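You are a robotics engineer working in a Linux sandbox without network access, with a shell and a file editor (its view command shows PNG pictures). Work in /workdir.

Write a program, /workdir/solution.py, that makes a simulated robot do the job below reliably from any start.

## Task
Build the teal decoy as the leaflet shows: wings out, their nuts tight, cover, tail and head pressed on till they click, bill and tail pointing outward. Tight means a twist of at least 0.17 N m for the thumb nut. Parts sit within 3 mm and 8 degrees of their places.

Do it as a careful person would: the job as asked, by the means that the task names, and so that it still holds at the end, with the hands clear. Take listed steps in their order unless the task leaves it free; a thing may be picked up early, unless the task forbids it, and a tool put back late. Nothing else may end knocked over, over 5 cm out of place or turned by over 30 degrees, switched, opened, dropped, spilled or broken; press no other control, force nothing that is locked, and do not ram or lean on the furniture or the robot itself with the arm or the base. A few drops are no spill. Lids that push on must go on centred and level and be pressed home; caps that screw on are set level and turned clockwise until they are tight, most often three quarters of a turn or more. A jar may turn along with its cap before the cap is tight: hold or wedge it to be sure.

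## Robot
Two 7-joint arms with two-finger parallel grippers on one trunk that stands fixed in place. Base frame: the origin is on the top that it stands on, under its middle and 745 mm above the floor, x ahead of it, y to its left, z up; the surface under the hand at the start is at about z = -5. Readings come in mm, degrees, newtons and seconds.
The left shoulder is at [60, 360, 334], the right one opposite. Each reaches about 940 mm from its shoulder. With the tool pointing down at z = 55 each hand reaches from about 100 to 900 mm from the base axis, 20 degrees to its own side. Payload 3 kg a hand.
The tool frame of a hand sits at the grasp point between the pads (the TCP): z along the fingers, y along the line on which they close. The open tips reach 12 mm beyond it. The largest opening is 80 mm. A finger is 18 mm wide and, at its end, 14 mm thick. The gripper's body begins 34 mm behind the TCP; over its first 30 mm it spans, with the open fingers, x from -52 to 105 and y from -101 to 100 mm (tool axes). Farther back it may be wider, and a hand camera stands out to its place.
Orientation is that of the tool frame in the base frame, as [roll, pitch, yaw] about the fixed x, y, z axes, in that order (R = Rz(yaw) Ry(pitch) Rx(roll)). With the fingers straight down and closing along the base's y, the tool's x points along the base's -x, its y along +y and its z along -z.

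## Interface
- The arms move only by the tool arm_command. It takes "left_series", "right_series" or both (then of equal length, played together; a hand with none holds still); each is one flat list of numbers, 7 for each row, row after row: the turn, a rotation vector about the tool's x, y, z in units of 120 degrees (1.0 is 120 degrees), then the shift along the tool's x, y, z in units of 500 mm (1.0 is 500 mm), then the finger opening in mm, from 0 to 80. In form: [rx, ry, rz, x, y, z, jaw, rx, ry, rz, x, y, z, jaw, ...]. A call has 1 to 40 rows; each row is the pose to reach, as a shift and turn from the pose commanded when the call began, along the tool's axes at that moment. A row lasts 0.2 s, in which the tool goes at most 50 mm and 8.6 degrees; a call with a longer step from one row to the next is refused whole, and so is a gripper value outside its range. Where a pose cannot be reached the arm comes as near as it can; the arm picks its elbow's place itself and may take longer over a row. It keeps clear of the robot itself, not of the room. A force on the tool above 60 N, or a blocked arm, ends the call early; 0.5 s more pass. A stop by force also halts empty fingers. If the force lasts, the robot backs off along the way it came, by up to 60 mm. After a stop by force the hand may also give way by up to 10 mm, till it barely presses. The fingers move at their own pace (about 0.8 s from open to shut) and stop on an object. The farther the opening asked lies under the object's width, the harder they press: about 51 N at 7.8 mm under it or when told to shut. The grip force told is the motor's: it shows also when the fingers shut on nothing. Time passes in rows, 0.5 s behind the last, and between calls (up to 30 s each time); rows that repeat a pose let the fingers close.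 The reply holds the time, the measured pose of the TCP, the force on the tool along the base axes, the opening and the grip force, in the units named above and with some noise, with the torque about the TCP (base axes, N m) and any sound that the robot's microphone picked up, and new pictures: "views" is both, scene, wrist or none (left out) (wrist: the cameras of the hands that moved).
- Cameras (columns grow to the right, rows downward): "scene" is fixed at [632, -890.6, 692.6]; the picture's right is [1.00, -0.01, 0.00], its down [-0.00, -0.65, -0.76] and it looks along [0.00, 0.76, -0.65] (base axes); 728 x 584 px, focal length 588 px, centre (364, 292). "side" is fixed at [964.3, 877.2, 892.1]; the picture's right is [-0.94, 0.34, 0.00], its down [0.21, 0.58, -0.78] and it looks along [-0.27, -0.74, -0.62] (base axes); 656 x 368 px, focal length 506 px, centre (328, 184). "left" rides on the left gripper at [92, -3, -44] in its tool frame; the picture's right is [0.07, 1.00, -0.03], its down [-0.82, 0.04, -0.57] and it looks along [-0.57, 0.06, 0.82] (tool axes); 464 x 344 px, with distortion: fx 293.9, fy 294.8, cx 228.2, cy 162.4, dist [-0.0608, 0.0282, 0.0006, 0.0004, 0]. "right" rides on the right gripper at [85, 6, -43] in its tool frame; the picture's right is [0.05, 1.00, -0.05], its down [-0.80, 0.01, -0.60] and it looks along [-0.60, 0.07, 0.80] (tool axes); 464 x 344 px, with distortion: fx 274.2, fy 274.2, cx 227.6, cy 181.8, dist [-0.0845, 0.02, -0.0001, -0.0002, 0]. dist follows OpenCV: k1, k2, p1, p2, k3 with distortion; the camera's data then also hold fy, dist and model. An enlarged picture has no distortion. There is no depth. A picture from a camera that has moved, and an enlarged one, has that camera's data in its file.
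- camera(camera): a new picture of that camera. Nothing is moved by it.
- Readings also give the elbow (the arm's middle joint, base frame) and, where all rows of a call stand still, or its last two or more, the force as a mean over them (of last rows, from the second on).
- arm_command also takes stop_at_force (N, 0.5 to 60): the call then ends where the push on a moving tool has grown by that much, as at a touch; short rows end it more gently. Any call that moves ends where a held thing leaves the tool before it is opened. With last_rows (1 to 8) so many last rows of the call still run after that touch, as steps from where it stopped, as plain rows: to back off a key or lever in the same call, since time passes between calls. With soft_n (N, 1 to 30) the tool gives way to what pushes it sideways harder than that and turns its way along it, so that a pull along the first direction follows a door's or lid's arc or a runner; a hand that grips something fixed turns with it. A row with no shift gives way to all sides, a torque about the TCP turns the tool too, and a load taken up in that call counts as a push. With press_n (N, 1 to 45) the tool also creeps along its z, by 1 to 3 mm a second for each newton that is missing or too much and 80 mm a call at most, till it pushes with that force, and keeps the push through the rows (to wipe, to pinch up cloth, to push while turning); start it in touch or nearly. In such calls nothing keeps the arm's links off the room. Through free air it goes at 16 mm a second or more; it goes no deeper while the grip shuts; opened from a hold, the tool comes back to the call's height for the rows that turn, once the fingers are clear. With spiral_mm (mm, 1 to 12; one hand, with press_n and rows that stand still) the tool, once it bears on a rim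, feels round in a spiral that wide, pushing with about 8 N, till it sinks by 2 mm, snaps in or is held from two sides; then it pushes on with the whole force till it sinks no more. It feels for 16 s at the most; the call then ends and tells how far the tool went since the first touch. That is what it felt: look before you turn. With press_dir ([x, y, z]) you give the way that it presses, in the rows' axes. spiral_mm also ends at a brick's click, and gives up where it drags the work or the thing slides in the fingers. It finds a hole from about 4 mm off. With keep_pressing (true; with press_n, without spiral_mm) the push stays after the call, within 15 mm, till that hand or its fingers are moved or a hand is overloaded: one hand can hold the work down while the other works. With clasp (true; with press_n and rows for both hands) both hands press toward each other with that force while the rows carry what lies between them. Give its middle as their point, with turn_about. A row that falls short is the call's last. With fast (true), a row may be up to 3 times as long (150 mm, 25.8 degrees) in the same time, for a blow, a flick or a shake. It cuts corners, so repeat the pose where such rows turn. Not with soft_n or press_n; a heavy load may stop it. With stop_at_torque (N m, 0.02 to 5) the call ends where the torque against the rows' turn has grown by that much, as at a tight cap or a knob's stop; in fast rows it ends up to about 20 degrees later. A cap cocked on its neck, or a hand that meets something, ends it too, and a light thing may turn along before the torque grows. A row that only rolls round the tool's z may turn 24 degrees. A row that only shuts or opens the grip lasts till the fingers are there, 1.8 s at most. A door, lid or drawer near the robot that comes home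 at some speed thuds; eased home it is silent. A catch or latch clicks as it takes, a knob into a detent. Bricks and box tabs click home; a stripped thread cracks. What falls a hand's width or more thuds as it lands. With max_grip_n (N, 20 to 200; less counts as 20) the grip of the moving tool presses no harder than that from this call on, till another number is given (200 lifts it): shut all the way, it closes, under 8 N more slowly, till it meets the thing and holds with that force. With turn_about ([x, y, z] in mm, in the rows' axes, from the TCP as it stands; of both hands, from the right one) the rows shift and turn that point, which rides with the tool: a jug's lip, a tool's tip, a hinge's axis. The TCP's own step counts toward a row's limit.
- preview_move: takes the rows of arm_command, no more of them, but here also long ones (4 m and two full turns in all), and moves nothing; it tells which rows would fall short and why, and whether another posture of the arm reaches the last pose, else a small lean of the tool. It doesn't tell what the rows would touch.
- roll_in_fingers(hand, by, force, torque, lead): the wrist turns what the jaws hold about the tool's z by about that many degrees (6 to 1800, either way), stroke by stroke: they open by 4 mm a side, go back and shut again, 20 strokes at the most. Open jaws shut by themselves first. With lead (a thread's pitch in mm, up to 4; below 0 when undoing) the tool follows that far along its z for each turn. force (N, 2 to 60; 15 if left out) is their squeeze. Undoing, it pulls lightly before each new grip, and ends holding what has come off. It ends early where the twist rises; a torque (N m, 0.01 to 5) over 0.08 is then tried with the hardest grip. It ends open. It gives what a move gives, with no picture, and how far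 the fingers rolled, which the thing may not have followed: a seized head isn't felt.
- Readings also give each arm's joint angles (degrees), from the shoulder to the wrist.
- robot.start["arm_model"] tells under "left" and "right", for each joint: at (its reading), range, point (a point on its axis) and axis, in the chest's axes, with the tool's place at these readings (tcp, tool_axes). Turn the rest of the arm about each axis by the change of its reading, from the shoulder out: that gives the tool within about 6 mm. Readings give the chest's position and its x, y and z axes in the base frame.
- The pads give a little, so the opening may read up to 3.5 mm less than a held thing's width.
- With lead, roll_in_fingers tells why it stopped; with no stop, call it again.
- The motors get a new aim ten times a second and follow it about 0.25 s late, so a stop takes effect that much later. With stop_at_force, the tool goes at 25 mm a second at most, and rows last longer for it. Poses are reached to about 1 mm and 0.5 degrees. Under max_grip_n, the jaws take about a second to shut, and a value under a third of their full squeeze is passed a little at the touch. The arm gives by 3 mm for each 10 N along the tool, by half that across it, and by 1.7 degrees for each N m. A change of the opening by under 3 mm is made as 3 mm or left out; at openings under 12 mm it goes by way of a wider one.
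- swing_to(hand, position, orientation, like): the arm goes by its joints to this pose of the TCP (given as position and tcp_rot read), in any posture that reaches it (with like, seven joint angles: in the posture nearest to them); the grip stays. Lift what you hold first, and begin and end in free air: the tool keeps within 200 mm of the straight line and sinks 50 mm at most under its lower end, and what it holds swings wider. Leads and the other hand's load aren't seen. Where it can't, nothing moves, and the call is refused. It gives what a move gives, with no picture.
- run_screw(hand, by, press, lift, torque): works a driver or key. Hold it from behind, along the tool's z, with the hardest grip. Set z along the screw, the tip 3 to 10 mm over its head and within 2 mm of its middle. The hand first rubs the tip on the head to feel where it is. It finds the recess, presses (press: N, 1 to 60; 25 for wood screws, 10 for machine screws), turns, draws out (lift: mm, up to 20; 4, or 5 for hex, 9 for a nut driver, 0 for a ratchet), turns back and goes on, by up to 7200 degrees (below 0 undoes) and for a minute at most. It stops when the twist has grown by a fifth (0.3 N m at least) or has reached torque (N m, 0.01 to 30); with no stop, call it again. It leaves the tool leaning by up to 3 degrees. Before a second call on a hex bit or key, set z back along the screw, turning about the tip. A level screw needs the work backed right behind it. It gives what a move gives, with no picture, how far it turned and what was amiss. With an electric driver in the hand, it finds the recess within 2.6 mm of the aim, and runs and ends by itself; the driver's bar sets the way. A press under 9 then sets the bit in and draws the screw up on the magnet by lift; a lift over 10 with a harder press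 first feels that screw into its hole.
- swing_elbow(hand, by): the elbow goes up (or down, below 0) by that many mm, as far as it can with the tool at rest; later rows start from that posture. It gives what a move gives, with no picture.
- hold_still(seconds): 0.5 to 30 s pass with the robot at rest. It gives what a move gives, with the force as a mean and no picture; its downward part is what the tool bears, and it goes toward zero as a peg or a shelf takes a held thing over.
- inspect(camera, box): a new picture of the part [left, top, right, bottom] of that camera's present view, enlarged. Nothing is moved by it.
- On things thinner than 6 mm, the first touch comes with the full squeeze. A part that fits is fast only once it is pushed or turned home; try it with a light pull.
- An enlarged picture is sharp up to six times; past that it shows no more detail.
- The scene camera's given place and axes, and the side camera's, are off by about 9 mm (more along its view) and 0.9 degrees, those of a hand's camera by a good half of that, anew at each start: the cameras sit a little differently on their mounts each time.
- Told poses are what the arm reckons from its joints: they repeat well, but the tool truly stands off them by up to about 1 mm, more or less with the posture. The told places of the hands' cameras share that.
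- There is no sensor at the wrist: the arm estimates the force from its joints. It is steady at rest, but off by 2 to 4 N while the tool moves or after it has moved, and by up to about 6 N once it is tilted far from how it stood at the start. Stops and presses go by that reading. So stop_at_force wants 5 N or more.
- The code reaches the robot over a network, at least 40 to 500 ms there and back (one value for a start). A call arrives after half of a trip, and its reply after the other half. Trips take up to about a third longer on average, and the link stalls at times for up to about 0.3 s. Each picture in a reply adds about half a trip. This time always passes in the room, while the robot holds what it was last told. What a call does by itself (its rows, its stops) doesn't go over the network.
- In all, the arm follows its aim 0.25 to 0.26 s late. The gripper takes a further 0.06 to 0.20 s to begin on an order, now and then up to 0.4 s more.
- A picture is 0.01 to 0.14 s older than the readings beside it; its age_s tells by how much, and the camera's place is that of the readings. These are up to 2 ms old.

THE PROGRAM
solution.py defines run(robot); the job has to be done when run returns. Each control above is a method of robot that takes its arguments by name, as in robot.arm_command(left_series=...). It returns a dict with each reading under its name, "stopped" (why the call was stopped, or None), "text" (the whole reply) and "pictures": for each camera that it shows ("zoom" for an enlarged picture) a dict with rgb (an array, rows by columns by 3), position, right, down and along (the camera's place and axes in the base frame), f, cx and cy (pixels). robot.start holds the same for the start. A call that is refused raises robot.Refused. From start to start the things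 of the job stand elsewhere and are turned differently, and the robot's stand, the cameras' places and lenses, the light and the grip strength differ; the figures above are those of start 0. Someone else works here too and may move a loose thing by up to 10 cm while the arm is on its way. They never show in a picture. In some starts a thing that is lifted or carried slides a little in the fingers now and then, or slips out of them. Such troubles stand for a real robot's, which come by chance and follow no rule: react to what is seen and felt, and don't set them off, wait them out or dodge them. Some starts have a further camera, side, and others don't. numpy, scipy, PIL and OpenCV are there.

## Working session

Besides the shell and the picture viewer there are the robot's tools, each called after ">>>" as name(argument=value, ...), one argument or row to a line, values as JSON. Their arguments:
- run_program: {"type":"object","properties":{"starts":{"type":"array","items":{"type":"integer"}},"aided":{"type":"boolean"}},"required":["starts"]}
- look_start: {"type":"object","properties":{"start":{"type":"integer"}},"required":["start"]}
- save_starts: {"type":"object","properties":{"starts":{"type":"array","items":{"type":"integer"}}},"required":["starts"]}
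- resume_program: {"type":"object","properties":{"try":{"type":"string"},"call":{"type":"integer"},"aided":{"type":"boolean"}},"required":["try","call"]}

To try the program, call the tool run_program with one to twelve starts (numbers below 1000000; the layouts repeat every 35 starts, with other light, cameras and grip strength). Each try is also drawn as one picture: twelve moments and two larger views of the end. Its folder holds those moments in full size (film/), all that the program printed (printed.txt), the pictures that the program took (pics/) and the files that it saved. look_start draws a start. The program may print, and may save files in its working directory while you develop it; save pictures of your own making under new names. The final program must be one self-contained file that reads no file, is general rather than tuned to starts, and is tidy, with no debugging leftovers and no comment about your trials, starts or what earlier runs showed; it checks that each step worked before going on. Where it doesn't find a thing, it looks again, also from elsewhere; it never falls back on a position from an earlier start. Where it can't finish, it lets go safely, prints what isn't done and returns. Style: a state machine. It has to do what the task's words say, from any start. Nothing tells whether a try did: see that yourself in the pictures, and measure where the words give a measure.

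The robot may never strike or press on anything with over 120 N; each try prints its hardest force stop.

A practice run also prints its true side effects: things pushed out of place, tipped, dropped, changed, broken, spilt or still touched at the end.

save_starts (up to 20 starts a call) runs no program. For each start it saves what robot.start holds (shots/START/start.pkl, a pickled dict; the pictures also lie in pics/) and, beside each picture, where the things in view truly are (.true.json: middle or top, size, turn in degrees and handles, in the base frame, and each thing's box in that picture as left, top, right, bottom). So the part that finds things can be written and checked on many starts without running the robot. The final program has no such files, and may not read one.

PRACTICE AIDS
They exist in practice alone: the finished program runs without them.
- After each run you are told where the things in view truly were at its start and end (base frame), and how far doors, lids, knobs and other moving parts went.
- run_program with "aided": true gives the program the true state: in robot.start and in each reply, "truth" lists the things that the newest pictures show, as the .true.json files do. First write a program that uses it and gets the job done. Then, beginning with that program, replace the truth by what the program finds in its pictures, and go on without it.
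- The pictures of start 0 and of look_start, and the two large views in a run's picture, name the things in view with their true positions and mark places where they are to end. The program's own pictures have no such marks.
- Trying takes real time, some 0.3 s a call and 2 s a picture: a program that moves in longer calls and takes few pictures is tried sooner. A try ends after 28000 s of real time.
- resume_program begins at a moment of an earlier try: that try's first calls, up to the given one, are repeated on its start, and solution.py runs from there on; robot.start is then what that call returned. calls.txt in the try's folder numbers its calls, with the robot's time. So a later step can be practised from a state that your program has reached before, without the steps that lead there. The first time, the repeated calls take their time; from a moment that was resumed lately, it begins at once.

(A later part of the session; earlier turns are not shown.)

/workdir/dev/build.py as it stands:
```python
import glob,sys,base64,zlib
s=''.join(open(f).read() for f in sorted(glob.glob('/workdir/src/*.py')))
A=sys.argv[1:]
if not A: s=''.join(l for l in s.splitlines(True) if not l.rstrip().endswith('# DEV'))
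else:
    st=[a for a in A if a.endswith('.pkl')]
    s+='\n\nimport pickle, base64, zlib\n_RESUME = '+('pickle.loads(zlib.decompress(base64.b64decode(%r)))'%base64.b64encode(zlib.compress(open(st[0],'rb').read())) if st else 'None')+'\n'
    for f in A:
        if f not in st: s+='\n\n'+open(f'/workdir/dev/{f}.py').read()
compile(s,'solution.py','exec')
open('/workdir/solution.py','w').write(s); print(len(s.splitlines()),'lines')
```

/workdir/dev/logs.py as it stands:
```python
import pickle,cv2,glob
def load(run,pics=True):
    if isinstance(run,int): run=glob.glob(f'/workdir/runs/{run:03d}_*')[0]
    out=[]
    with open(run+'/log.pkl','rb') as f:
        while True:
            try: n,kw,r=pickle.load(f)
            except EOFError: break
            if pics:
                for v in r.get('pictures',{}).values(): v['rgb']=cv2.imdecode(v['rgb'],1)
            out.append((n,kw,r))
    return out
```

```bash
cd /workdir && cat src/g_rig.py
```

```text
# ---------------------------------------------------------------- moving about and looking

class Rig:
    """The two arms at the bench: the moves and looks that the job's states are made of."""

    def __init__(self, robot):
        readings = dict(robot.start)
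        self.arms = [Arm(robot, name, readings) for name in HANDS]
        self.bench = Bench(self.arms)

    def park(self, arm):
        """Takes an arm out of the way and back to its usual posture; a part that it holds stays over the table."""
        x, y, z = (430, 330, 260) if arm.part else (470, 540, 300)
        home = shift(x, SIDE[arm.name] * y, z) @ turn(Y, 180)
        for _ in range(5):
            if max(gap(arm.pose, home)) > 5:
                arm.sweep(self.bench.route(arm, home) or line(arm.pose, self.bench.way_out(arm)))
        if arm.pose[2, 3] < z - 5:
            raise Trouble(f'the {arm.name} arm finds no way out')
        usual = arm.solve([home])[0][0]
        if abs(usual - arm.joints).max() > 12:
            arm.call('swing_to', hand=arm.name, position=home[:3, 3].tolist(), orientation=[180, 0, 180],
                     like=usual.tolist())

    def travel(self, arm, *targets):
        """Takes a hand to the first of the targets that there is a way to."""
        targets = list(itertools.compress(targets, arm.solve(targets)[1] < np.inf))
        if abs(wrap(arm.solve([arm.pose])[0][0] - arm.joints)).max() > 35:
            self.park(arm)
        for hindrance in (None, self.bench.other(arm), arm):
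            if hindrance:
                self.park(hindrance)
            for target in targets[:4]:
                path = self.bench.route(arm, target)
                if path:
                    arm.sweep(path)
                    if max(gap(arm.pose, target)) > 8:
                        raise Trouble(f'the {arm.name} arm fell short')
                    return
        raise Trouble(f'the {arm.name} arm finds no way')

    def view(self, arm, box=((0, 0), (1, 1))):
        other = self.bench.other(arm)
        fingers = Shape(hand_shape(round(arm.width)).pieces[len(PALM):])
        return View(arm.picture(box), arm.mount, [(fingers, arm.pose), (hand_shape(round(other.width)), other.pose)])

    def look(self, arm, points, margin=12):
        """A view of the points and what lies within the margin of them."""
        grown = np.reshape(points, (-1, 1, 3)) + margin * np.vstack([np.eye(3), -np.eye(3)])
        return self.view(arm, arm.box_round(grown.reshape(-1, 3)))

    def make_room(self, arm, point, radius=450):
        """Parks the other arm if it is near a point where this one is to work."""
        other = self.bench.other(arm)
        if np.linalg.norm(other.pose[:2, 3] - point[:2]) < radius:
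            self.park(other)

    def free_arm(self, point):
        """The empty hand on the point's side of the table, with room made for it."""
        arm = min(self.arms, key=lambda a: (a.part is not None, -SIDE[a.name] * point[1]))
        self.make_room(arm, point)
        return arm

    def scan(self, arm, aside, wide):
        """Views from above of an arm's half of the table, if wide up to its foot; aside shifts the stations."""
        self.park(self.bench.other(arm))
        side, views = SIDE[arm.name], []
        arm.jaw = 80
        stations = (570, 150, 30, 12), (610, 300, 0, 22), (570, 350, -35, 12), (300, 300, 0, -15), (300, 430, 0, 0)
        for x, y, bearing, slant in stations if wide else stations[:3]:
            point = x, side * (y + aside * (y - 250) / 30), 0
            self.travel(arm, *[arm.vantage(point, 430, side * bearing + a, slant) for a in (aside, 0)])
            views += [self.view(arm, np.add([(0, 0), (0.5, 0.5)], corner))
                      for corner in itertools.product((0, 0.5), repeat=2)]
        return views

    def circle(self, arm, shape, T, points, stations, unlike=()):
        """Views of the points around a thing, one by one from several sides; stations are distances and slants."""
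        cameras = list(unlike)
        for distance, slant in stations:
            poses = self.bench.vantages(arm, shape, T, distance, slant, cameras)
            if not poses:
                raise Trouble(f'the {arm.name} camera has no place to look from')
            self.travel(arm, *poses)
            cameras.append(arm.pose @ arm.camera)
            yield self.look(arm, points, 18)

    def surroundings(self, part, pose):
        """Points that span a part and the deck around its place."""
        deck = carry(self.bench.body @ shift(*0.6 * part.goals[0][:2, 3]), circle(60))
        return np.vstack([carry(pose, part.shape.corners), deck])

    def sight_body(self, views, part, pose):
        """Brings the body's pose up to date, trusting the last view most, and makes the views agree on it."""
        bench, sightings = self.bench, []
        for view in views:
            shape, wings = bench.assembly(part)
            T, merit, _ = fit(shape, bench.body, [view], spread(2, 0.6, 0.08, 1.5), 6, [(part.shape, pose), *wings],
                              count=700)
            print('   body merit %.2f' % merit, twist_between(bench.body, T) * [1, 1, 1, 57, 57, 57])  # DEV
            if merit > 0.38:
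                bench.move_body(T)
                sightings.append((view, T))
            else:
                view.doubt = 6.0
        if not sightings:
            raise Trouble('the body is not where it was')
        for view, T in sightings:
            view.told = bench.body @ invert(T) @ view.told

    def gauge(self, part, stations=()):
        """Measures how a part sits in the hand; given stations for the other hand, also where the body is under it."""
        bench = self.bench
        arm = bench.holder(part)
        arm.confirm_hold()
        other, guess = bench.other(arm), arm.pose @ invert(arm.grasp.pose)
        points = self.surroundings(part, guess) if stations else carry(guess, part.shape.corners)
        views = list(self.circle(other, part.shape, guess, points, stations, [arm.pose @ arm.camera]))
        views = (views or [self.look(other, points, 16)]) + [self.look(arm, points, 16)]
        if stations:
            self.sight_body(views, part, guess)
        T, merit = fit_held(part.shape, guess, arm.pose, views, bench.things(), 0.3 if stations else 1.5)
        print('   held merit - %.2f' % merit, twist_between(invert(arm.pose) @ guess, invert(arm.pose) @ T) * [1, 1, 1, 57, 57, 57])  # DEV
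        if merit < 0.4:
            raise Trouble(f'the {part.name} is not made out in the hand')
        arm.grasp = Grasp(invert(T) @ arm.pose, arm.grasp.width, 0, arm.grasp.firm)
        return T

    def sight_mounted(self, arm, part, slant):
        """Brings the poses of the body and of a part on it up to date; tells whether the part is made out."""
        bench, stations = self.bench, ((240, slant), (240, slant + 15))
        self.make_room(arm, part.pose[:3, 3])
        arm.jaw = 80
        views = list(self.circle(arm, part.shape, part.pose, self.surroundings(part, part.pose), stations))
        self.sight_body(views, part, part.pose)
        T, merit, _ = fit(part.shape, part.pose, views, spread(1, 3, 2.5, 2.5), 6, bench.things(part.shape), 0.3)
        print('   check %.2f' % merit, min((twist_between(np.eye(4), invert(bench.body @ g) @ T) * [1, 1, 1, 57, 57, 57] for g in part.goals), key=np.linalg.norm))  # DEV
        if merit > 0.4:
            part.pose = T
        return merit > 0.4

    def take(self, arm, part, grasp, pose):
        """Moves the open hand in to a grasp on the part and closes it; backs out again if that fails."""
        target = pose @ grasp.pose
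        before = target @ shift(z=(arm.pose[:3, 3] - target[:3, 3]) @ target[:3, 2])
        opening = arm.jaw
        arm.glide(before)
        if arm.feel(target, step=4) < 4:
            arm.grip(0)
            print('   took', arm.width, '%.1f' % grasp.width, arm.force, np.array(gap(arm.pose, target)))  # DEV
            if -6 < arm.width - grasp.width < 3:
                arm.part, arm.grasp = part, Grasp(invert(pose) @ arm.pose, grasp.width, 0, grasp.firm)
                return
            arm.grip(opening)
        arm.glide(before)
        raise Trouble(f'the fingers did not get hold of the {part.name}')

    def lift(self, arm, target):
        """Lifts a held part; if the body comes up with it, sets both down again and lets go."""
        part, start, tare = arm.part, arm.pose, arm.force
        arm.glide(target)
        print('   lifted', arm.force - tare)  # DEV
        if arm.force[2] - min(tare[2], 1) < -6.5:
            arm.feel(start, 15)
            self.let_go(arm)
            part.pose, part.mounted = start @ invert(arm.grasp.pose), True
            raise Trouble(f'the {part.name} is stuck')

    def draw_in(self, arm):
        """Draws a part that has just been lifted away from the table's far edge, if there is room to do it low."""
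        back = np.clip(arm.pose[0, 3] - 560, 0, 90)
        for step in [rise * Z - back * X for rise in (10, 35, 60) if back > 50]:
            if self.bench.leeway(arm, step).min() > 10 and arm.solve([frame(step) @ arm.pose])[1][0] < np.inf:
                arm.glide(frame(step) @ arm.pose)
                return

    def let_go(self, arm, back=STANDOFF):
        """Opens the hand, though not so far that the backs of its fingers jam, and draws it back."""
        arm.part = None
        arm.grip(max(arm.width, arm.grasp.width) + 6)
        if arm.width < arm.jaw - 0.7:
            arm.grip(min(arm.width - 1.2, arm.jaw - 3))
            print('   eased', arm.width)  # DEV
        arm.glide(arm.pose @ shift(z=-back))

    def put_down(self, arm):
        """Sets down whatever a hand holds, as it is held: on a free spot if there is a way to one."""
        if arm.part:
            middle = carry(arm.pose @ invert(arm.grasp.pose), arm.part.shape.middle)
            targets = [frame(spot + 150 * Z - middle) @ arm.pose for spot in self.bench.free_spots(arm.part)]
            arm.sweep(next(filter(None, (self.bench.route(arm, T) for T in targets)), [arm.pose]))
            arm.feel(shift(z=self.bench.table - arm.pose[2, 3]) @ arm.pose, 6, step=5)
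            self.let_go(arm)

    def lower(self, arm, target, enough):
        """Feels a held part down until it is near enough to the target; gives how far above that it stays."""
        tare = arm.force
        for attempt in range(3):
            if attempt == 1:
                for _ in range(4):
                    arm.push(12, tare)
            if attempt == 2:
                arm.follow([arm.pose] * 3, press_n=10, spiral_mm=3, press_dir=(-arm.pose[2, :3]).tolist())
            arm.feel(frame([*arm.pose[:2, 3], target[2, 3] - 6], target[:3, :3]) if attempt else shift(z=-6) @ target)
            short = arm.pose[2, 3] - target[2, 3]
            print('   short %.1f' % short, arm.force, twist_between(target, arm.pose)[:3])  # DEV
            if short < enough:
                break
        return short
```

>>> run_program(
  starts=[305,310,311,312,313,314],
)

```text
start 305: the program ran to its end; ended at 1637 s after 487 calls; force stops 0; side effects: none; picture: runs/047_start305/film.png
truly, at the start (base frame, mm): teal decoy body middle [529.0, 39.0, 47.0], turned -172.0 degrees; decoy battery pack middle [676.0, 353.0, 26.0], turned 169.0 degrees; wing motor middle [590.0, 195.0, 32.0], turned -109.0 degrees; remote receiver middle [604.0, 224.0, 27.0], turned 67.0 degrees; decoy wing middle [531.0, -330.0, 18.0], turned 144.0 degrees; decoy wing middle [496.0, -178.0, 18.0], turned -107.0 degrees; back cover middle [537.0, 274.0, 21.0], turned -107.0 degrees; thumb nut middle [704.0, -253.0, 10.0], turned 137.0 degrees; thumb nut middle [625.0, -287.0, 18.0], turned -50.0 degrees; decoy tail middle [423.0, 306.0, 25.0], turned 178.0 degrees; decoy head middle [513.0, 152.0, 16.0], turned -180.0 degrees; orange parts board middle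 [524.0, 286.0, 3.0], turned 92.0 degrees; wing board middle [553.0, -235.0, 7.0], turned 102.0 degrees
truly, at the end (base frame, mm): teal decoy body middle [526.0, 42.0, 47.0], turned -174.0 degrees; decoy battery pack middle [554.0, 45.0, 52.0], turned -174.0 degrees; wing motor middle [517.0, 41.0, 58.0], turned -174.0 degrees; remote receiver middle [488.0, 38.0, 63.0], turned 6.0 degrees; decoy wing middle [538.0, -76.0, 78.0], turned -174.0 degrees; decoy wing middle [514.0, 161.0, 78.0], turned -175.0 degrees; back cover middle [525.0, 42.0, 75.0], turned -174.0 degrees; thumb nut middle [529.0, 88.0, 93.0], turned -168.0 degrees; thumb nut middle [539.0, -2.0, 93.0], turned 93.0 degrees; decoy tail middle [412.0, 30.0, 79.0], turned -174.0 degrees; decoy head middle [632.0, 54.0, 96.0], turned -173.0 degrees; orange t-shirt middle [464.0, 665.0, 25.0], its own corners (two of the hem, then the upper outer ends) [[518.0, 541.0, -1.0], [474.0, 765.0, -1.0], [372.0, 654.0, 1.0], [426.0, 585.0, -2.0]], the middle of its top edge [385.0, 685.0, 10.0], 18% lying open; orange parts board middle [524.0, 286.0, 3.0], turned 92.0 degrees; wing board middle [553.0, -235.0, 7.0], turned 102.0 degrees
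troubles 0 | The decoy is built. | real 1822 cpu 164 MB 378

start 310: the program ran to its end; ended at 1587 s after 459 calls; force stops 0; side effects: none; picture: runs/047_start310/film.png
truly, at the start (base frame, mm): teal decoy body middle [687.0, -40.0, 46.0], turned -87.0 degrees; decoy battery pack middle [634.0, 213.0, 39.0], turned 39.0 degrees; wing motor middle [696.0, 303.0, 33.0], turned -104.0 degrees; remote receiver middle [692.0, 377.0, 29.0], turned -67.0 degrees; decoy wing middle [510.0, -382.0, 19.0], turned 105.0 degrees; decoy wing middle [497.0, -282.0, 19.0], turned 107.0 degrees; back cover middle [613.0, 317.0, 23.0], turned 74.0 degrees; thumb nut middle [643.0, -232.0, 19.0], turned -155.0 degrees; thumb nut middle [626.0, -330.0, 19.0], turned 169.0 degrees; decoy tail middle [518.0, 355.0, 26.0], turned -142.0 degrees; decoy head middle [535.0, 188.0, 20.0], turned -18.0 degrees; orange parts board middle [592.0, 303.0, 6.0], turned 79.0 degrees; wing board middle [537.0, -317.0, 9.0], turned 102.0 degrees
truly, at the end (base frame, mm): teal decoy body middle [682.0, -39.0, 46.0], turned -102.0 degrees; decoy battery pack middle [688.0, -14.0, 51.0], turned 78.0 degrees; wing motor middle [681.0, -47.0, 56.0], turned -102.0 degrees; remote receiver middle [675.0, -75.0, 61.0], turned -102.0 degrees; decoy wing middle [791.0, -61.0, 75.0], turned -101.0 degrees; decoy wing middle [574.0, -15.0, 75.0], turned -103.0 degrees; back cover middle [682.0, -40.0, 72.0], turned 78.0 degrees; thumb nut middle [643.0, -23.0, 88.0], turned 133.0 degrees; thumb nut middle [725.0, -41.0, 88.0], turned 75.0 degrees; decoy tail middle [660.0, -143.0, 75.0], turned -102.0 degrees; decoy head middle [702.0, 58.0, 91.0], turned -102.0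 degrees; orange t-shirt middle [551.0, 648.0, 27.0], its own corners (two of the hem, then the upper outer ends) [[595.0, 521.0, 1.0], [568.0, 747.0, 1.0], [458.0, 644.0, 3.0], [507.0, 572.0, 1.0]], the middle of its top edge [473.0, 674.0, 12.0], 18% lying open; wing board middle [537.0, -317.0, 9.0], turned 102.0 degrees; orange parts board middle [592.0, 303.0, 6.0], turned 79.0 degrees
truly, parts that move: brown card box right side turns from 90 (shut) to 0 (open) degrees: -0 at the start, -0 to -0 on the way, -0 at the end; brown card box front wall turns from 90 (shut) to 0 (open) degrees: -0 at the start, -0 to -0 on the way, -0 at the end
troubles 1 | The decoy is built. | real 1760 cpu 102 MB 376

start 311: the program ran to its end; ended at 1778 s after 522 calls; force stops 0; side effects: none; picture: runs/047_start311/film.png
truly, at the start (base frame, mm): teal decoy body middle [487.0, -5.0, 44.0], turned -63.0 degrees; decoy battery pack middle [724.0, 201.0, 24.0], turned 102.0 degrees; wing motor middle [641.0, 289.0, 31.0], turned 147.0 degrees; remote receiver middle [603.0, 198.0, 26.0], turned -160.0 degrees; decoy wing middle [578.0, -372.0, 8.0], turned -34.0 degrees; decoy wing middle [604.0, -229.0, 14.0], turned -154.0 degrees; back cover middle [563.0, 272.0, 20.0], turned -46.0 degrees; thumb nut middle [687.0, -301.0, 15.0], turned -1.0 degrees; thumb nut middle [731.0, -374.0, 6.0], turned 1.0 degrees; decoy tail middle [466.0, 337.0, 24.0], turned -144.0 degrees; decoy head middle [467.0, 180.0, 24.0], turned -46.0 degrees; wing board middle [606.0, -278.0, 5.0], turned 77.0 degrees; orange parts board middle [564.0, 285.0, 3.0], turned 93.0 degrees; decoy leaflet middle [199.0, -12.0, 129.0], turned 92.0 degrees
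truly, at the end (base frame, mm): teal decoy body middle [478.0, 4.0, 44.0], turned -83.0 degrees; decoy battery pack middle [475.0, 30.0, 49.0], turned 96.0 degrees; wing motor middle [478.0, -5.0, 54.0], turned 97.0 degrees; remote receiver middle [482.0, -33.0, 59.0], turned 97.0 degrees; decoy wing middle [590.0, 17.0, 73.0], turned -84.0 degrees; decoy wing middle [365.0, -8.0, 73.0], turned -85.0 degrees; back cover middle [478.0, 3.0, 71.0], turned -83.0 degrees; thumb nut middle [519.0, 16.0, 87.0], turned 55.0 degrees; thumb nut middle [434.0, 6.0, 87.0], turned -136.0 degrees; decoy tail middle [490.0, -104.0, 74.0], turned -83.0 degrees; decoy head middle [466.0, 104.0, 90.0], turned -83.0 degrees; orange t-shirt middle [510.0, 665.0, 24.0], its own corners (two of the hem, then the upper outer ends) [[562.0, 540.0, -2.0], [522.0, 764.0, -2.0], [418.0, 655.0, 0.0], [471.0, 586.0, -2.0]], the middle of its top edge [431.0, 686.0, 9.0], 18% lying open; orange parts board middle [564.0, 285.0, 3.0], turned 93.0 degrees; wing board middle [606.0, -277.0, 5.0], turned 77.0 degrees
troubles 3 | The decoy is built. | real 2016 cpu 200 MB 380

start 312: the program ran to its end; ended at 1629 s after 460 calls; force stops 0; side effects: none; picture: runs/047_start312/film.png
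truly, at the start (base frame, mm): teal decoy body middle [641.0, 19.0, 41.0], turned -32.0 degrees; decoy battery pack middle [731.0, 292.0, 33.0], turned -149.0 degrees; wing motor middle [697.0, 344.0, 27.0], turned 116.0 degrees; remote receiver middle [699.0, 401.0, 22.0], turned -103.0 degrees; decoy wing middle [535.0, -340.0, 11.0], turned 57.0 degrees; decoy wing middle [580.0, -217.0, 8.0], turned 136.0 degrees; back cover middle [610.0, 321.0, 17.0], turned 99.0 degrees; thumb nut middle [702.0, -337.0, 5.0], turned -103.0 degrees; thumb nut middle [599.0, -309.0, 12.0], turned -144.0 degrees; decoy tail middle [523.0, 344.0, 20.0], turned -175.0 degrees; decoy head middle [618.0, 182.0, 9.0], turned 131.0 degrees; wing board middle [559.0, -272.0, 2.0], turned 81.0 degrees; orange parts board middle [610.0, 319.0, -1.0], turned 96.0 degrees
truly, at the end (base frame, mm): teal decoy body middle [638.0, 17.0, 41.0], turned -33.0 degrees; decoy battery pack middle [616.0, 32.0, 45.0], turned 147.0 degrees; wing motor middle [645.0, 13.0, 51.0], turned 147.0 degrees; remote receiver middle [668.0, -3.0, 56.0], turned -33.0 degrees; decoy wing middle [700.0, 111.0, 70.0], turned -34.0 degrees; decoy wing middle [575.0, -76.0, 70.0], turned -34.0 degrees; back cover middle [638.0, 17.0, 67.0], turned 147.0 degrees; thumb nut middle [608.0, -14.0, 84.0], turned 97.0 degrees; thumb nut middle [655.0, 57.0, 84.0], turned -171.0 degrees; decoy tail middle [728.0, -42.0, 71.0], turned -34.0 degrees; decoy head middle [553.0, 73.0, 87.0], turned -33.0 degrees; orange t-shirt middle [599.0, 698.0, 21.0], its own corners (two of the hem, then the upper outer ends) [[635.0, 568.0, -5.0], [622.0, 795.0, -5.0], [506.0, 699.0, -3.0], [550.0, 624.0, -6.0]], the middle of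 its top edge [523.0, 729.0, 6.0], 18% lying open; orange parts board middle [609.0, 319.0, -1.0], turned 96.0 degrees; wing board middle [563.0, -275.0, 2.0], turned 81.0 degrees
truly, parts that move: brown card box right front ear turns from 90 (shut) to 0 (open) degrees: -0 at the start, -0 to -0 on the way, -0 at the end; brown card box inner wall turns from 90 (shut) to 0 (open) degrees: -0 at the start, -0 to -0 on the way, -0 at the end
troubles 0 | The decoy is built. | real 1827 cpu 168 MB 383

start 313: the program ran to its end; ended at 1524 s after 425 calls; force stops 0; side effects: none; picture: runs/047_start313/film.png
truly, at the start (base frame, mm): teal decoy body middle [544.0, 29.0, 41.0], turned -158.0 degrees; decoy battery pack middle [684.0, 252.0, 34.0], turned -162.0 degrees; wing motor middle [648.0, 403.0, 28.0], turned -31.0 degrees; remote receiver middle [684.0, 425.0, 10.0], turned -178.0 degrees; decoy wing middle [588.0, -310.0, 12.0], turned 165.0 degrees; decoy wing middle [515.0, -170.0, 10.0], turned -85.0 degrees; back cover middle [581.0, 335.0, 17.0], turned 137.0 degrees; thumb nut middle [742.0, -197.0, 12.0], turned -39.0 degrees; thumb nut middle [725.0, -115.0, 12.0], turned -120.0 degrees; decoy tail middle [469.0, 355.0, 21.0], turned -51.0 degrees; decoy head middle [501.0, 236.0, 37.0], turned -164.0 degrees; orange parts board middle [562.0, 315.0, -1.0], turned 102.0 degrees; wing board middle [616.0, -228.0, 2.0], turned 102.0 degrees; decoy leaflet middle [204.0, -51.0, 125.0], turned 91.0 degrees
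truly, at the end (base frame, mm): teal decoy body middle [542.0, 25.0, 41.0], turned -158.0 degrees; decoy battery pack middle [567.0, 35.0, 45.0], turned 22.0 degrees; wing motor middle [535.0, 22.0, 51.0], turned -158.0 degrees; remote receiver middle [508.0, 11.0, 56.0], turned 22.0 degrees; decoy wing middle [585.0, -81.0, 70.0], turned -159.0 degrees; decoy wing middle [500.0, 131.0, 70.0], turned -158.0 degrees; back cover middle [541.0, 25.0, 68.0], turned 22.0 degrees; thumb nut middle [533.0, 68.0, 84.0], turned 127.0 degrees; thumb nut middle [566.0, -12.0, 84.0], turned -27.0 degrees; decoy tail middle [441.0, -16.0, 71.0], turned -158.0 degrees; decoy head middle [637.0, 64.0, 87.0], turned -158.0 degrees; orange t-shirt middle [483.0, 686.0, 20.0], its own corners (two of the hem, then the upper outer ends) [[540.0, 564.0, -6.0], [490.0, 786.0, -6.0], [391.0, 672.0, -3.0], [447.0, 605.0, -6.0]], the middle of its top edge [403.0, 703.0, 6.0], 18% lying open; orange parts board middle [562.0, 315.0, -1.0], turned 102.0 degrees
troubles 0 | The decoy is built. | real 1684 cpu 120 MB 376

start 314: the program ran to its end; ended at 1544 s after 439 calls; force stops 0; side effects: none; picture: runs/047_start314/film.png
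truly, at the start (base frame, mm): teal decoy body middle [580.0, 52.0, 39.0], turned -161.0 degrees; decoy battery pack middle [556.0, 440.0, 31.0], turned -14.0 degrees; wing motor middle [604.0, 341.0, 25.0], turned 137.0 degrees; remote receiver middle [646.0, 382.0, 20.0], turned -47.0 degrees; decoy wing middle [546.0, -294.0, 8.0], turned 125.0 degrees; decoy wing middle [464.0, -187.0, 8.0], turned -68.0 degrees; back cover middle [523.0, 377.0, 14.0], turned -37.0 degrees; thumb nut middle [627.0, -177.0, 9.0], turned 135.0 degrees; thumb nut middle [654.0, -232.0, 9.0], turned -25.0 degrees; decoy tail middle [444.0, 465.0, 18.0], turned -38.0 degrees; decoy head middle [418.0, 371.0, 21.0], turned -4.0 degrees; wing board middle [545.0, -197.0, -1.0], turned 107.0 degrees; orange parts board middle [525.0, 414.0, -4.0], turned 83.0 degrees; decoy leaflet middle [174.0, -10.0, 123.0], turned 96.0 degrees
truly, at the end (base frame, mm): teal decoy body middle [576.0, 49.0, 39.0], turned -167.0 degrees; decoy battery pack middle [602.0, 55.0, 43.0], turned -167.0 degrees; wing motor middle [567.0, 46.0, 49.0], turned 13.0 degrees; remote receiver middle [539.0, 40.0, 54.0], turned -167.0 degrees; decoy wing middle [601.0, -64.0, 68.0], turned -168.0 degrees; decoy wing middle [550.0, 161.0, 68.0], turned -167.0 degrees; back cover middle [575.0, 48.0, 66.0], turned -167.0 degrees; thumb nut middle [593.0, 8.0, 82.0], turned 13.0 degrees; thumb nut middle [573.0, 93.0, 82.0], turned -122.0 degrees; decoy tail middle [468.0, 23.0, 69.0], turned -166.0 degrees; decoy head middle [676.0, 72.0, 85.0], turned -166.0 degrees; orange parts board middle [525.0, 414.0, -4.0], turned 83.0 degrees; orange t-shirt middle [427.0, 777.0, 18.0], its own corners (two of the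 hem, then the upper outer ends) [[487.0, 655.0, -8.0], [433.0, 876.0, -8.0], [336.0, 761.0, -6.0], [393.0, 695.0, -9.0]], the middle of its top edge [347.0, 792.0, 3.0], 18% lying open
troubles 0 | The decoy is built. | real 1800 cpu 163 MB 383
```

```bash
cd /workdir && python3 dev/sum.py 047 2>&1 | tail -40; for s in 310 311; do echo == $s; grep -h "Trouble" runs/047_start$s/out.txt; done
```

```text
== 047_start305
  cal 0.70 found 0.25 exam 0.67 last 0.63 body 0.37 held 0.57 check 0.64 | handovers 1 asides 3 shoves 0 doubtful 1 presses 1 screws 2
   tighten  right nut  #304 t=955 wedged True rose ['45.0', '45.0', '45.0', '10.0', '10.0'] body turned -0.9
   tighten  left nut  #372 t=1301 wedged True rose ['45.0', '45.0', '45.0', '45.0', '45.0', '45.0', '45.0', '45.0', '45.0', '29.0', '10.0'] body turned -0.0
== 047_start310
  cal 0.68 found 0.55 exam 0.69 last 0.66 body 0.13 held 0.63 check 0.58 | handovers 1 asides 0 shoves 0 doubtful 0 presses 0 screws 2
   CHECK right nut  #246 t=763 -> the body is not where it was
   tighten  right nut  #262 t=807 wedged True rose ['45.0', '45.0', '45.0', '45.0', '45.0', '45.0', '45.0', '45.0', '45.0', '45.0', '45.0', '45.0', '45.0', '29.0', '10.0'] body turned -0.1
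   tighten  left nut  #336 t=1218 wedged True rose ['45.0', '45.0', '45.0', '45.0', '45.0', '45.0', '45.0', '45.0', '45.0', '45.0', '45.0', '18.0', '10.0'] body turned -4.4
== 047_start311
  cal 0.68 found 0.29 exam 0.31 last 0.68 body 0.12 held 0.61 check 0.61 | handovers 1 asides 0 shoves 0 doubtful 3 presses 0 screws 2
   CHECK right nut  #282 t=913 -> the body is not where it was
   CHECK right nut  #310 t=1021 -> the body is not where it was
   EXAMINE left nut  #326 t=1063 -> the left nut is not where it was
   tighten  right nut  #249 t=766 wedged True rose ['45.0', '45.0', '45.0', '45.0', '45.0', '45.0', '45.0', '45.0', '1.0', '45.0', '45.0', '45.0'] body turned -0.4
   tighten  right nut  #299 t=968 wedged True rose ['1.0', '7.0'] body turned -0.1
   tighten  left nut  #406 t=1409 wedged True rose ['45.0', '45.0', '45.0', '45.0', '45.0', '45.0', '45.0', '29.0', '17.0'] body turned -2.8
== 047_start312
  cal 0.67 found 0.45 exam 0.72 last 0.64 body 0.53 held 0.62 check 0.59 | handovers 1 asides 2 shoves 0 doubtful 0 presses 1 screws 2
   tighten  right nut  #273 t=884 wedged True rose ['45.0', '45.0', '45.0', '45.0', '45.0', '45.0', '29.0', '10.0'] body turned -1.0
   tighten  left nut  #336 t=1223 wedged True rose ['45.0', '45.0', '45.0', '45.0', '45.0', '29.0', '10.0'] body turned 0.1
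== 047_start313
  cal 0.66 found 0.47 exam 0.69 last 0.64 body 0.47 held 0.62 check 0.61 | handovers 0 asides 2 shoves 0 doubtful 0 presses 0 screws 2
   tighten  right nut  #272 t=892 wedged True rose ['45.0', '45.0', '45.0', '45.0', '45.0', '45.0', '2.0', '15.0'] body turned 1.2
   tighten  left nut  #328 t=1210 wedged True rose ['45.0', '45.0', '45.0', '45.0', '45.0', '45.0', '45.0', '28.0', '10.0'] body turned 1.4
== 047_start314
  cal 0.70 found 0.50 exam 0.70 last 0.68 body 0.52 held 0.63 check 0.59 | handovers 1 asides 1 shoves 0 doubtful 0 presses 1 screws 2
   tighten  right nut  #276 t=898 wedged True rose ['45.0', '45.0', '45.0', '45.0', '45.0', '29.0', '15.0'] body turned -2.2
   tighten  left nut  #332 t=1222 wedged True rose ['45.0', '45.0', '45.0', '45.0', '45.0', '45.0', '45.0', '2.0', '10.0'] body turned 0.0
== 310
Trouble: the body is not where it was
== 311
Trouble: the body is not where it was
Trouble: the body is not where it was
Trouble: the left nut is not where it was
```

```bash
cd /workdir && python3 dev/build.py && awk 'length>120' solution.py | head; python3 tmp/unused.py; grep -n "DEV\|print(" solution.py; grep -n "open(\|pickle\|import " solution.py; python3 -c "import solution; print('ok')"; sed -n 1,60p solution.py
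```

```text
2157 lines
1458:        taken = footprint(things[1:])[footprint([(part.shape, T)]) > 0]
1479:        orange = cv2.morphologyEx((votes > 0) & ~cv2.dilate(footprint(things), disc(8)), cv2.MORPH_OPEN, disc(10))
1480:        covered = cv2.dilate(footprint(things[1:]), disc(24))
1507:    return footprint([(Shape([lathe([(radius, 0), (radius, 1)])]), frame(point)) for point in points])
1510:def footprint(things):
1758:                print('Trouble:', trouble)
1767:        bench.body = Chart(scan, 0).guesses(bench.hull, [Z], range(-20, 11, 6), 1 - footprint([]))[0]
1807:            found = find(part.ups, bench.levels, things, 1 - (footprint(things) | vain))
1809:                odd = find(part.any_ups, bench.levels, things, 1 - (footprint(things[:1]) | vain))
1810:                T, merit = find(part.any_ups, [bench.body[2, 3] + 4], things, footprint(things[:1]) & ~vain)
2111:        print('In place, but not found to be fast: ' + ', '.join(doubts) if doubts else 'The decoy is built.')
2128:        guesses = [bench.body] + Chart(views, bench.table).guesses(shape, [Z], [bench.table], 1 - footprint([]), 3)
2147:        print('Not done:', ', '.join(p.name for p in self.bench.parts or kit(1) if p is self.part or not p.mounted))
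2152:                print('Trouble:', trouble)
13:import collections
14:import enum
15:import functools
16:import itertools
18:import cv2
19:import numpy as np
20:from scipy.optimize import least_squares
21:from scipy.spatial import cKDTree
22:from scipy.spatial.distance import cdist
23:from scipy.spatial.transform import Rotation
ok
"""Builds the teal decoy: electronics, cover, wings, thumb nuts, tail and head, in the leaflet's order.

Every thing is found by fitting its shape to the edges in the hand cameras' pictures.  The state machine
(Job, at the end) surveys the table and then takes each part through

    CHOOSE > EXAMINE > PLAN > PICK > ALIGN > SEAT > CHECK,

with HAND_OVER, SET_ASIDE, DRAG or SHOVE for a part that lies badly, and with PRESS or SCREW and TIGHTEN until
it is fast.  Any trouble leads to RECOVER and SEARCH, which look again, and too many troubles to GIVE_UP.

Lengths are in mm, angles in degrees unless said otherwise, and poses are 4 x 4 matrices in the base frame.
"""
import collections
import enum
import functools
import itertools

import cv2
import numpy as np
from scipy.optimize import least_squares
from scipy.spatial import cKDTree
from scipy.spatial.distance import cdist
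from scipy.spatial.transform import Rotation

HANDS = ('left', 'right')
SIDE = {'left': 1, 'right': -1}
X, Y, Z = np.eye(3)


# ---------------------------------------------------------------- poses

def unit(v):
    v = np.asarray(v, float)
    return v / np.maximum(np.linalg.norm(v, axis=-1, keepdims=True), 1e-12)


def frame(position=(0, 0, 0), axes=None):
    T = np.eye(4)
    T[:3, 3] = position
    if axes is not None:
        T[:3, :3] = axes
    return T


def shift(x=0.0, y=0.0, z=0.0):
    return frame((x, y, z))


def spin(radians):
    return cv2.Rodrigues(np.asarray(radians, float))[0]


def turn(axis, degrees):
    return frame(axes=spin(np.radians(degrees) * np.asarray(axis)))


def invert(T):
    return frame(-T[:3, :3].T @ T[:3, 3], T[:3, :3].T)
```

```bash
cd /workdir && cp solution.py tmp/final_048.py && rm -rf tmp/src_048 && cp -r src tmp/src_048 && md5sum solution.py
```

```text
c07d2cbda3193245a8068cdd5a13fe14  solution.py
```

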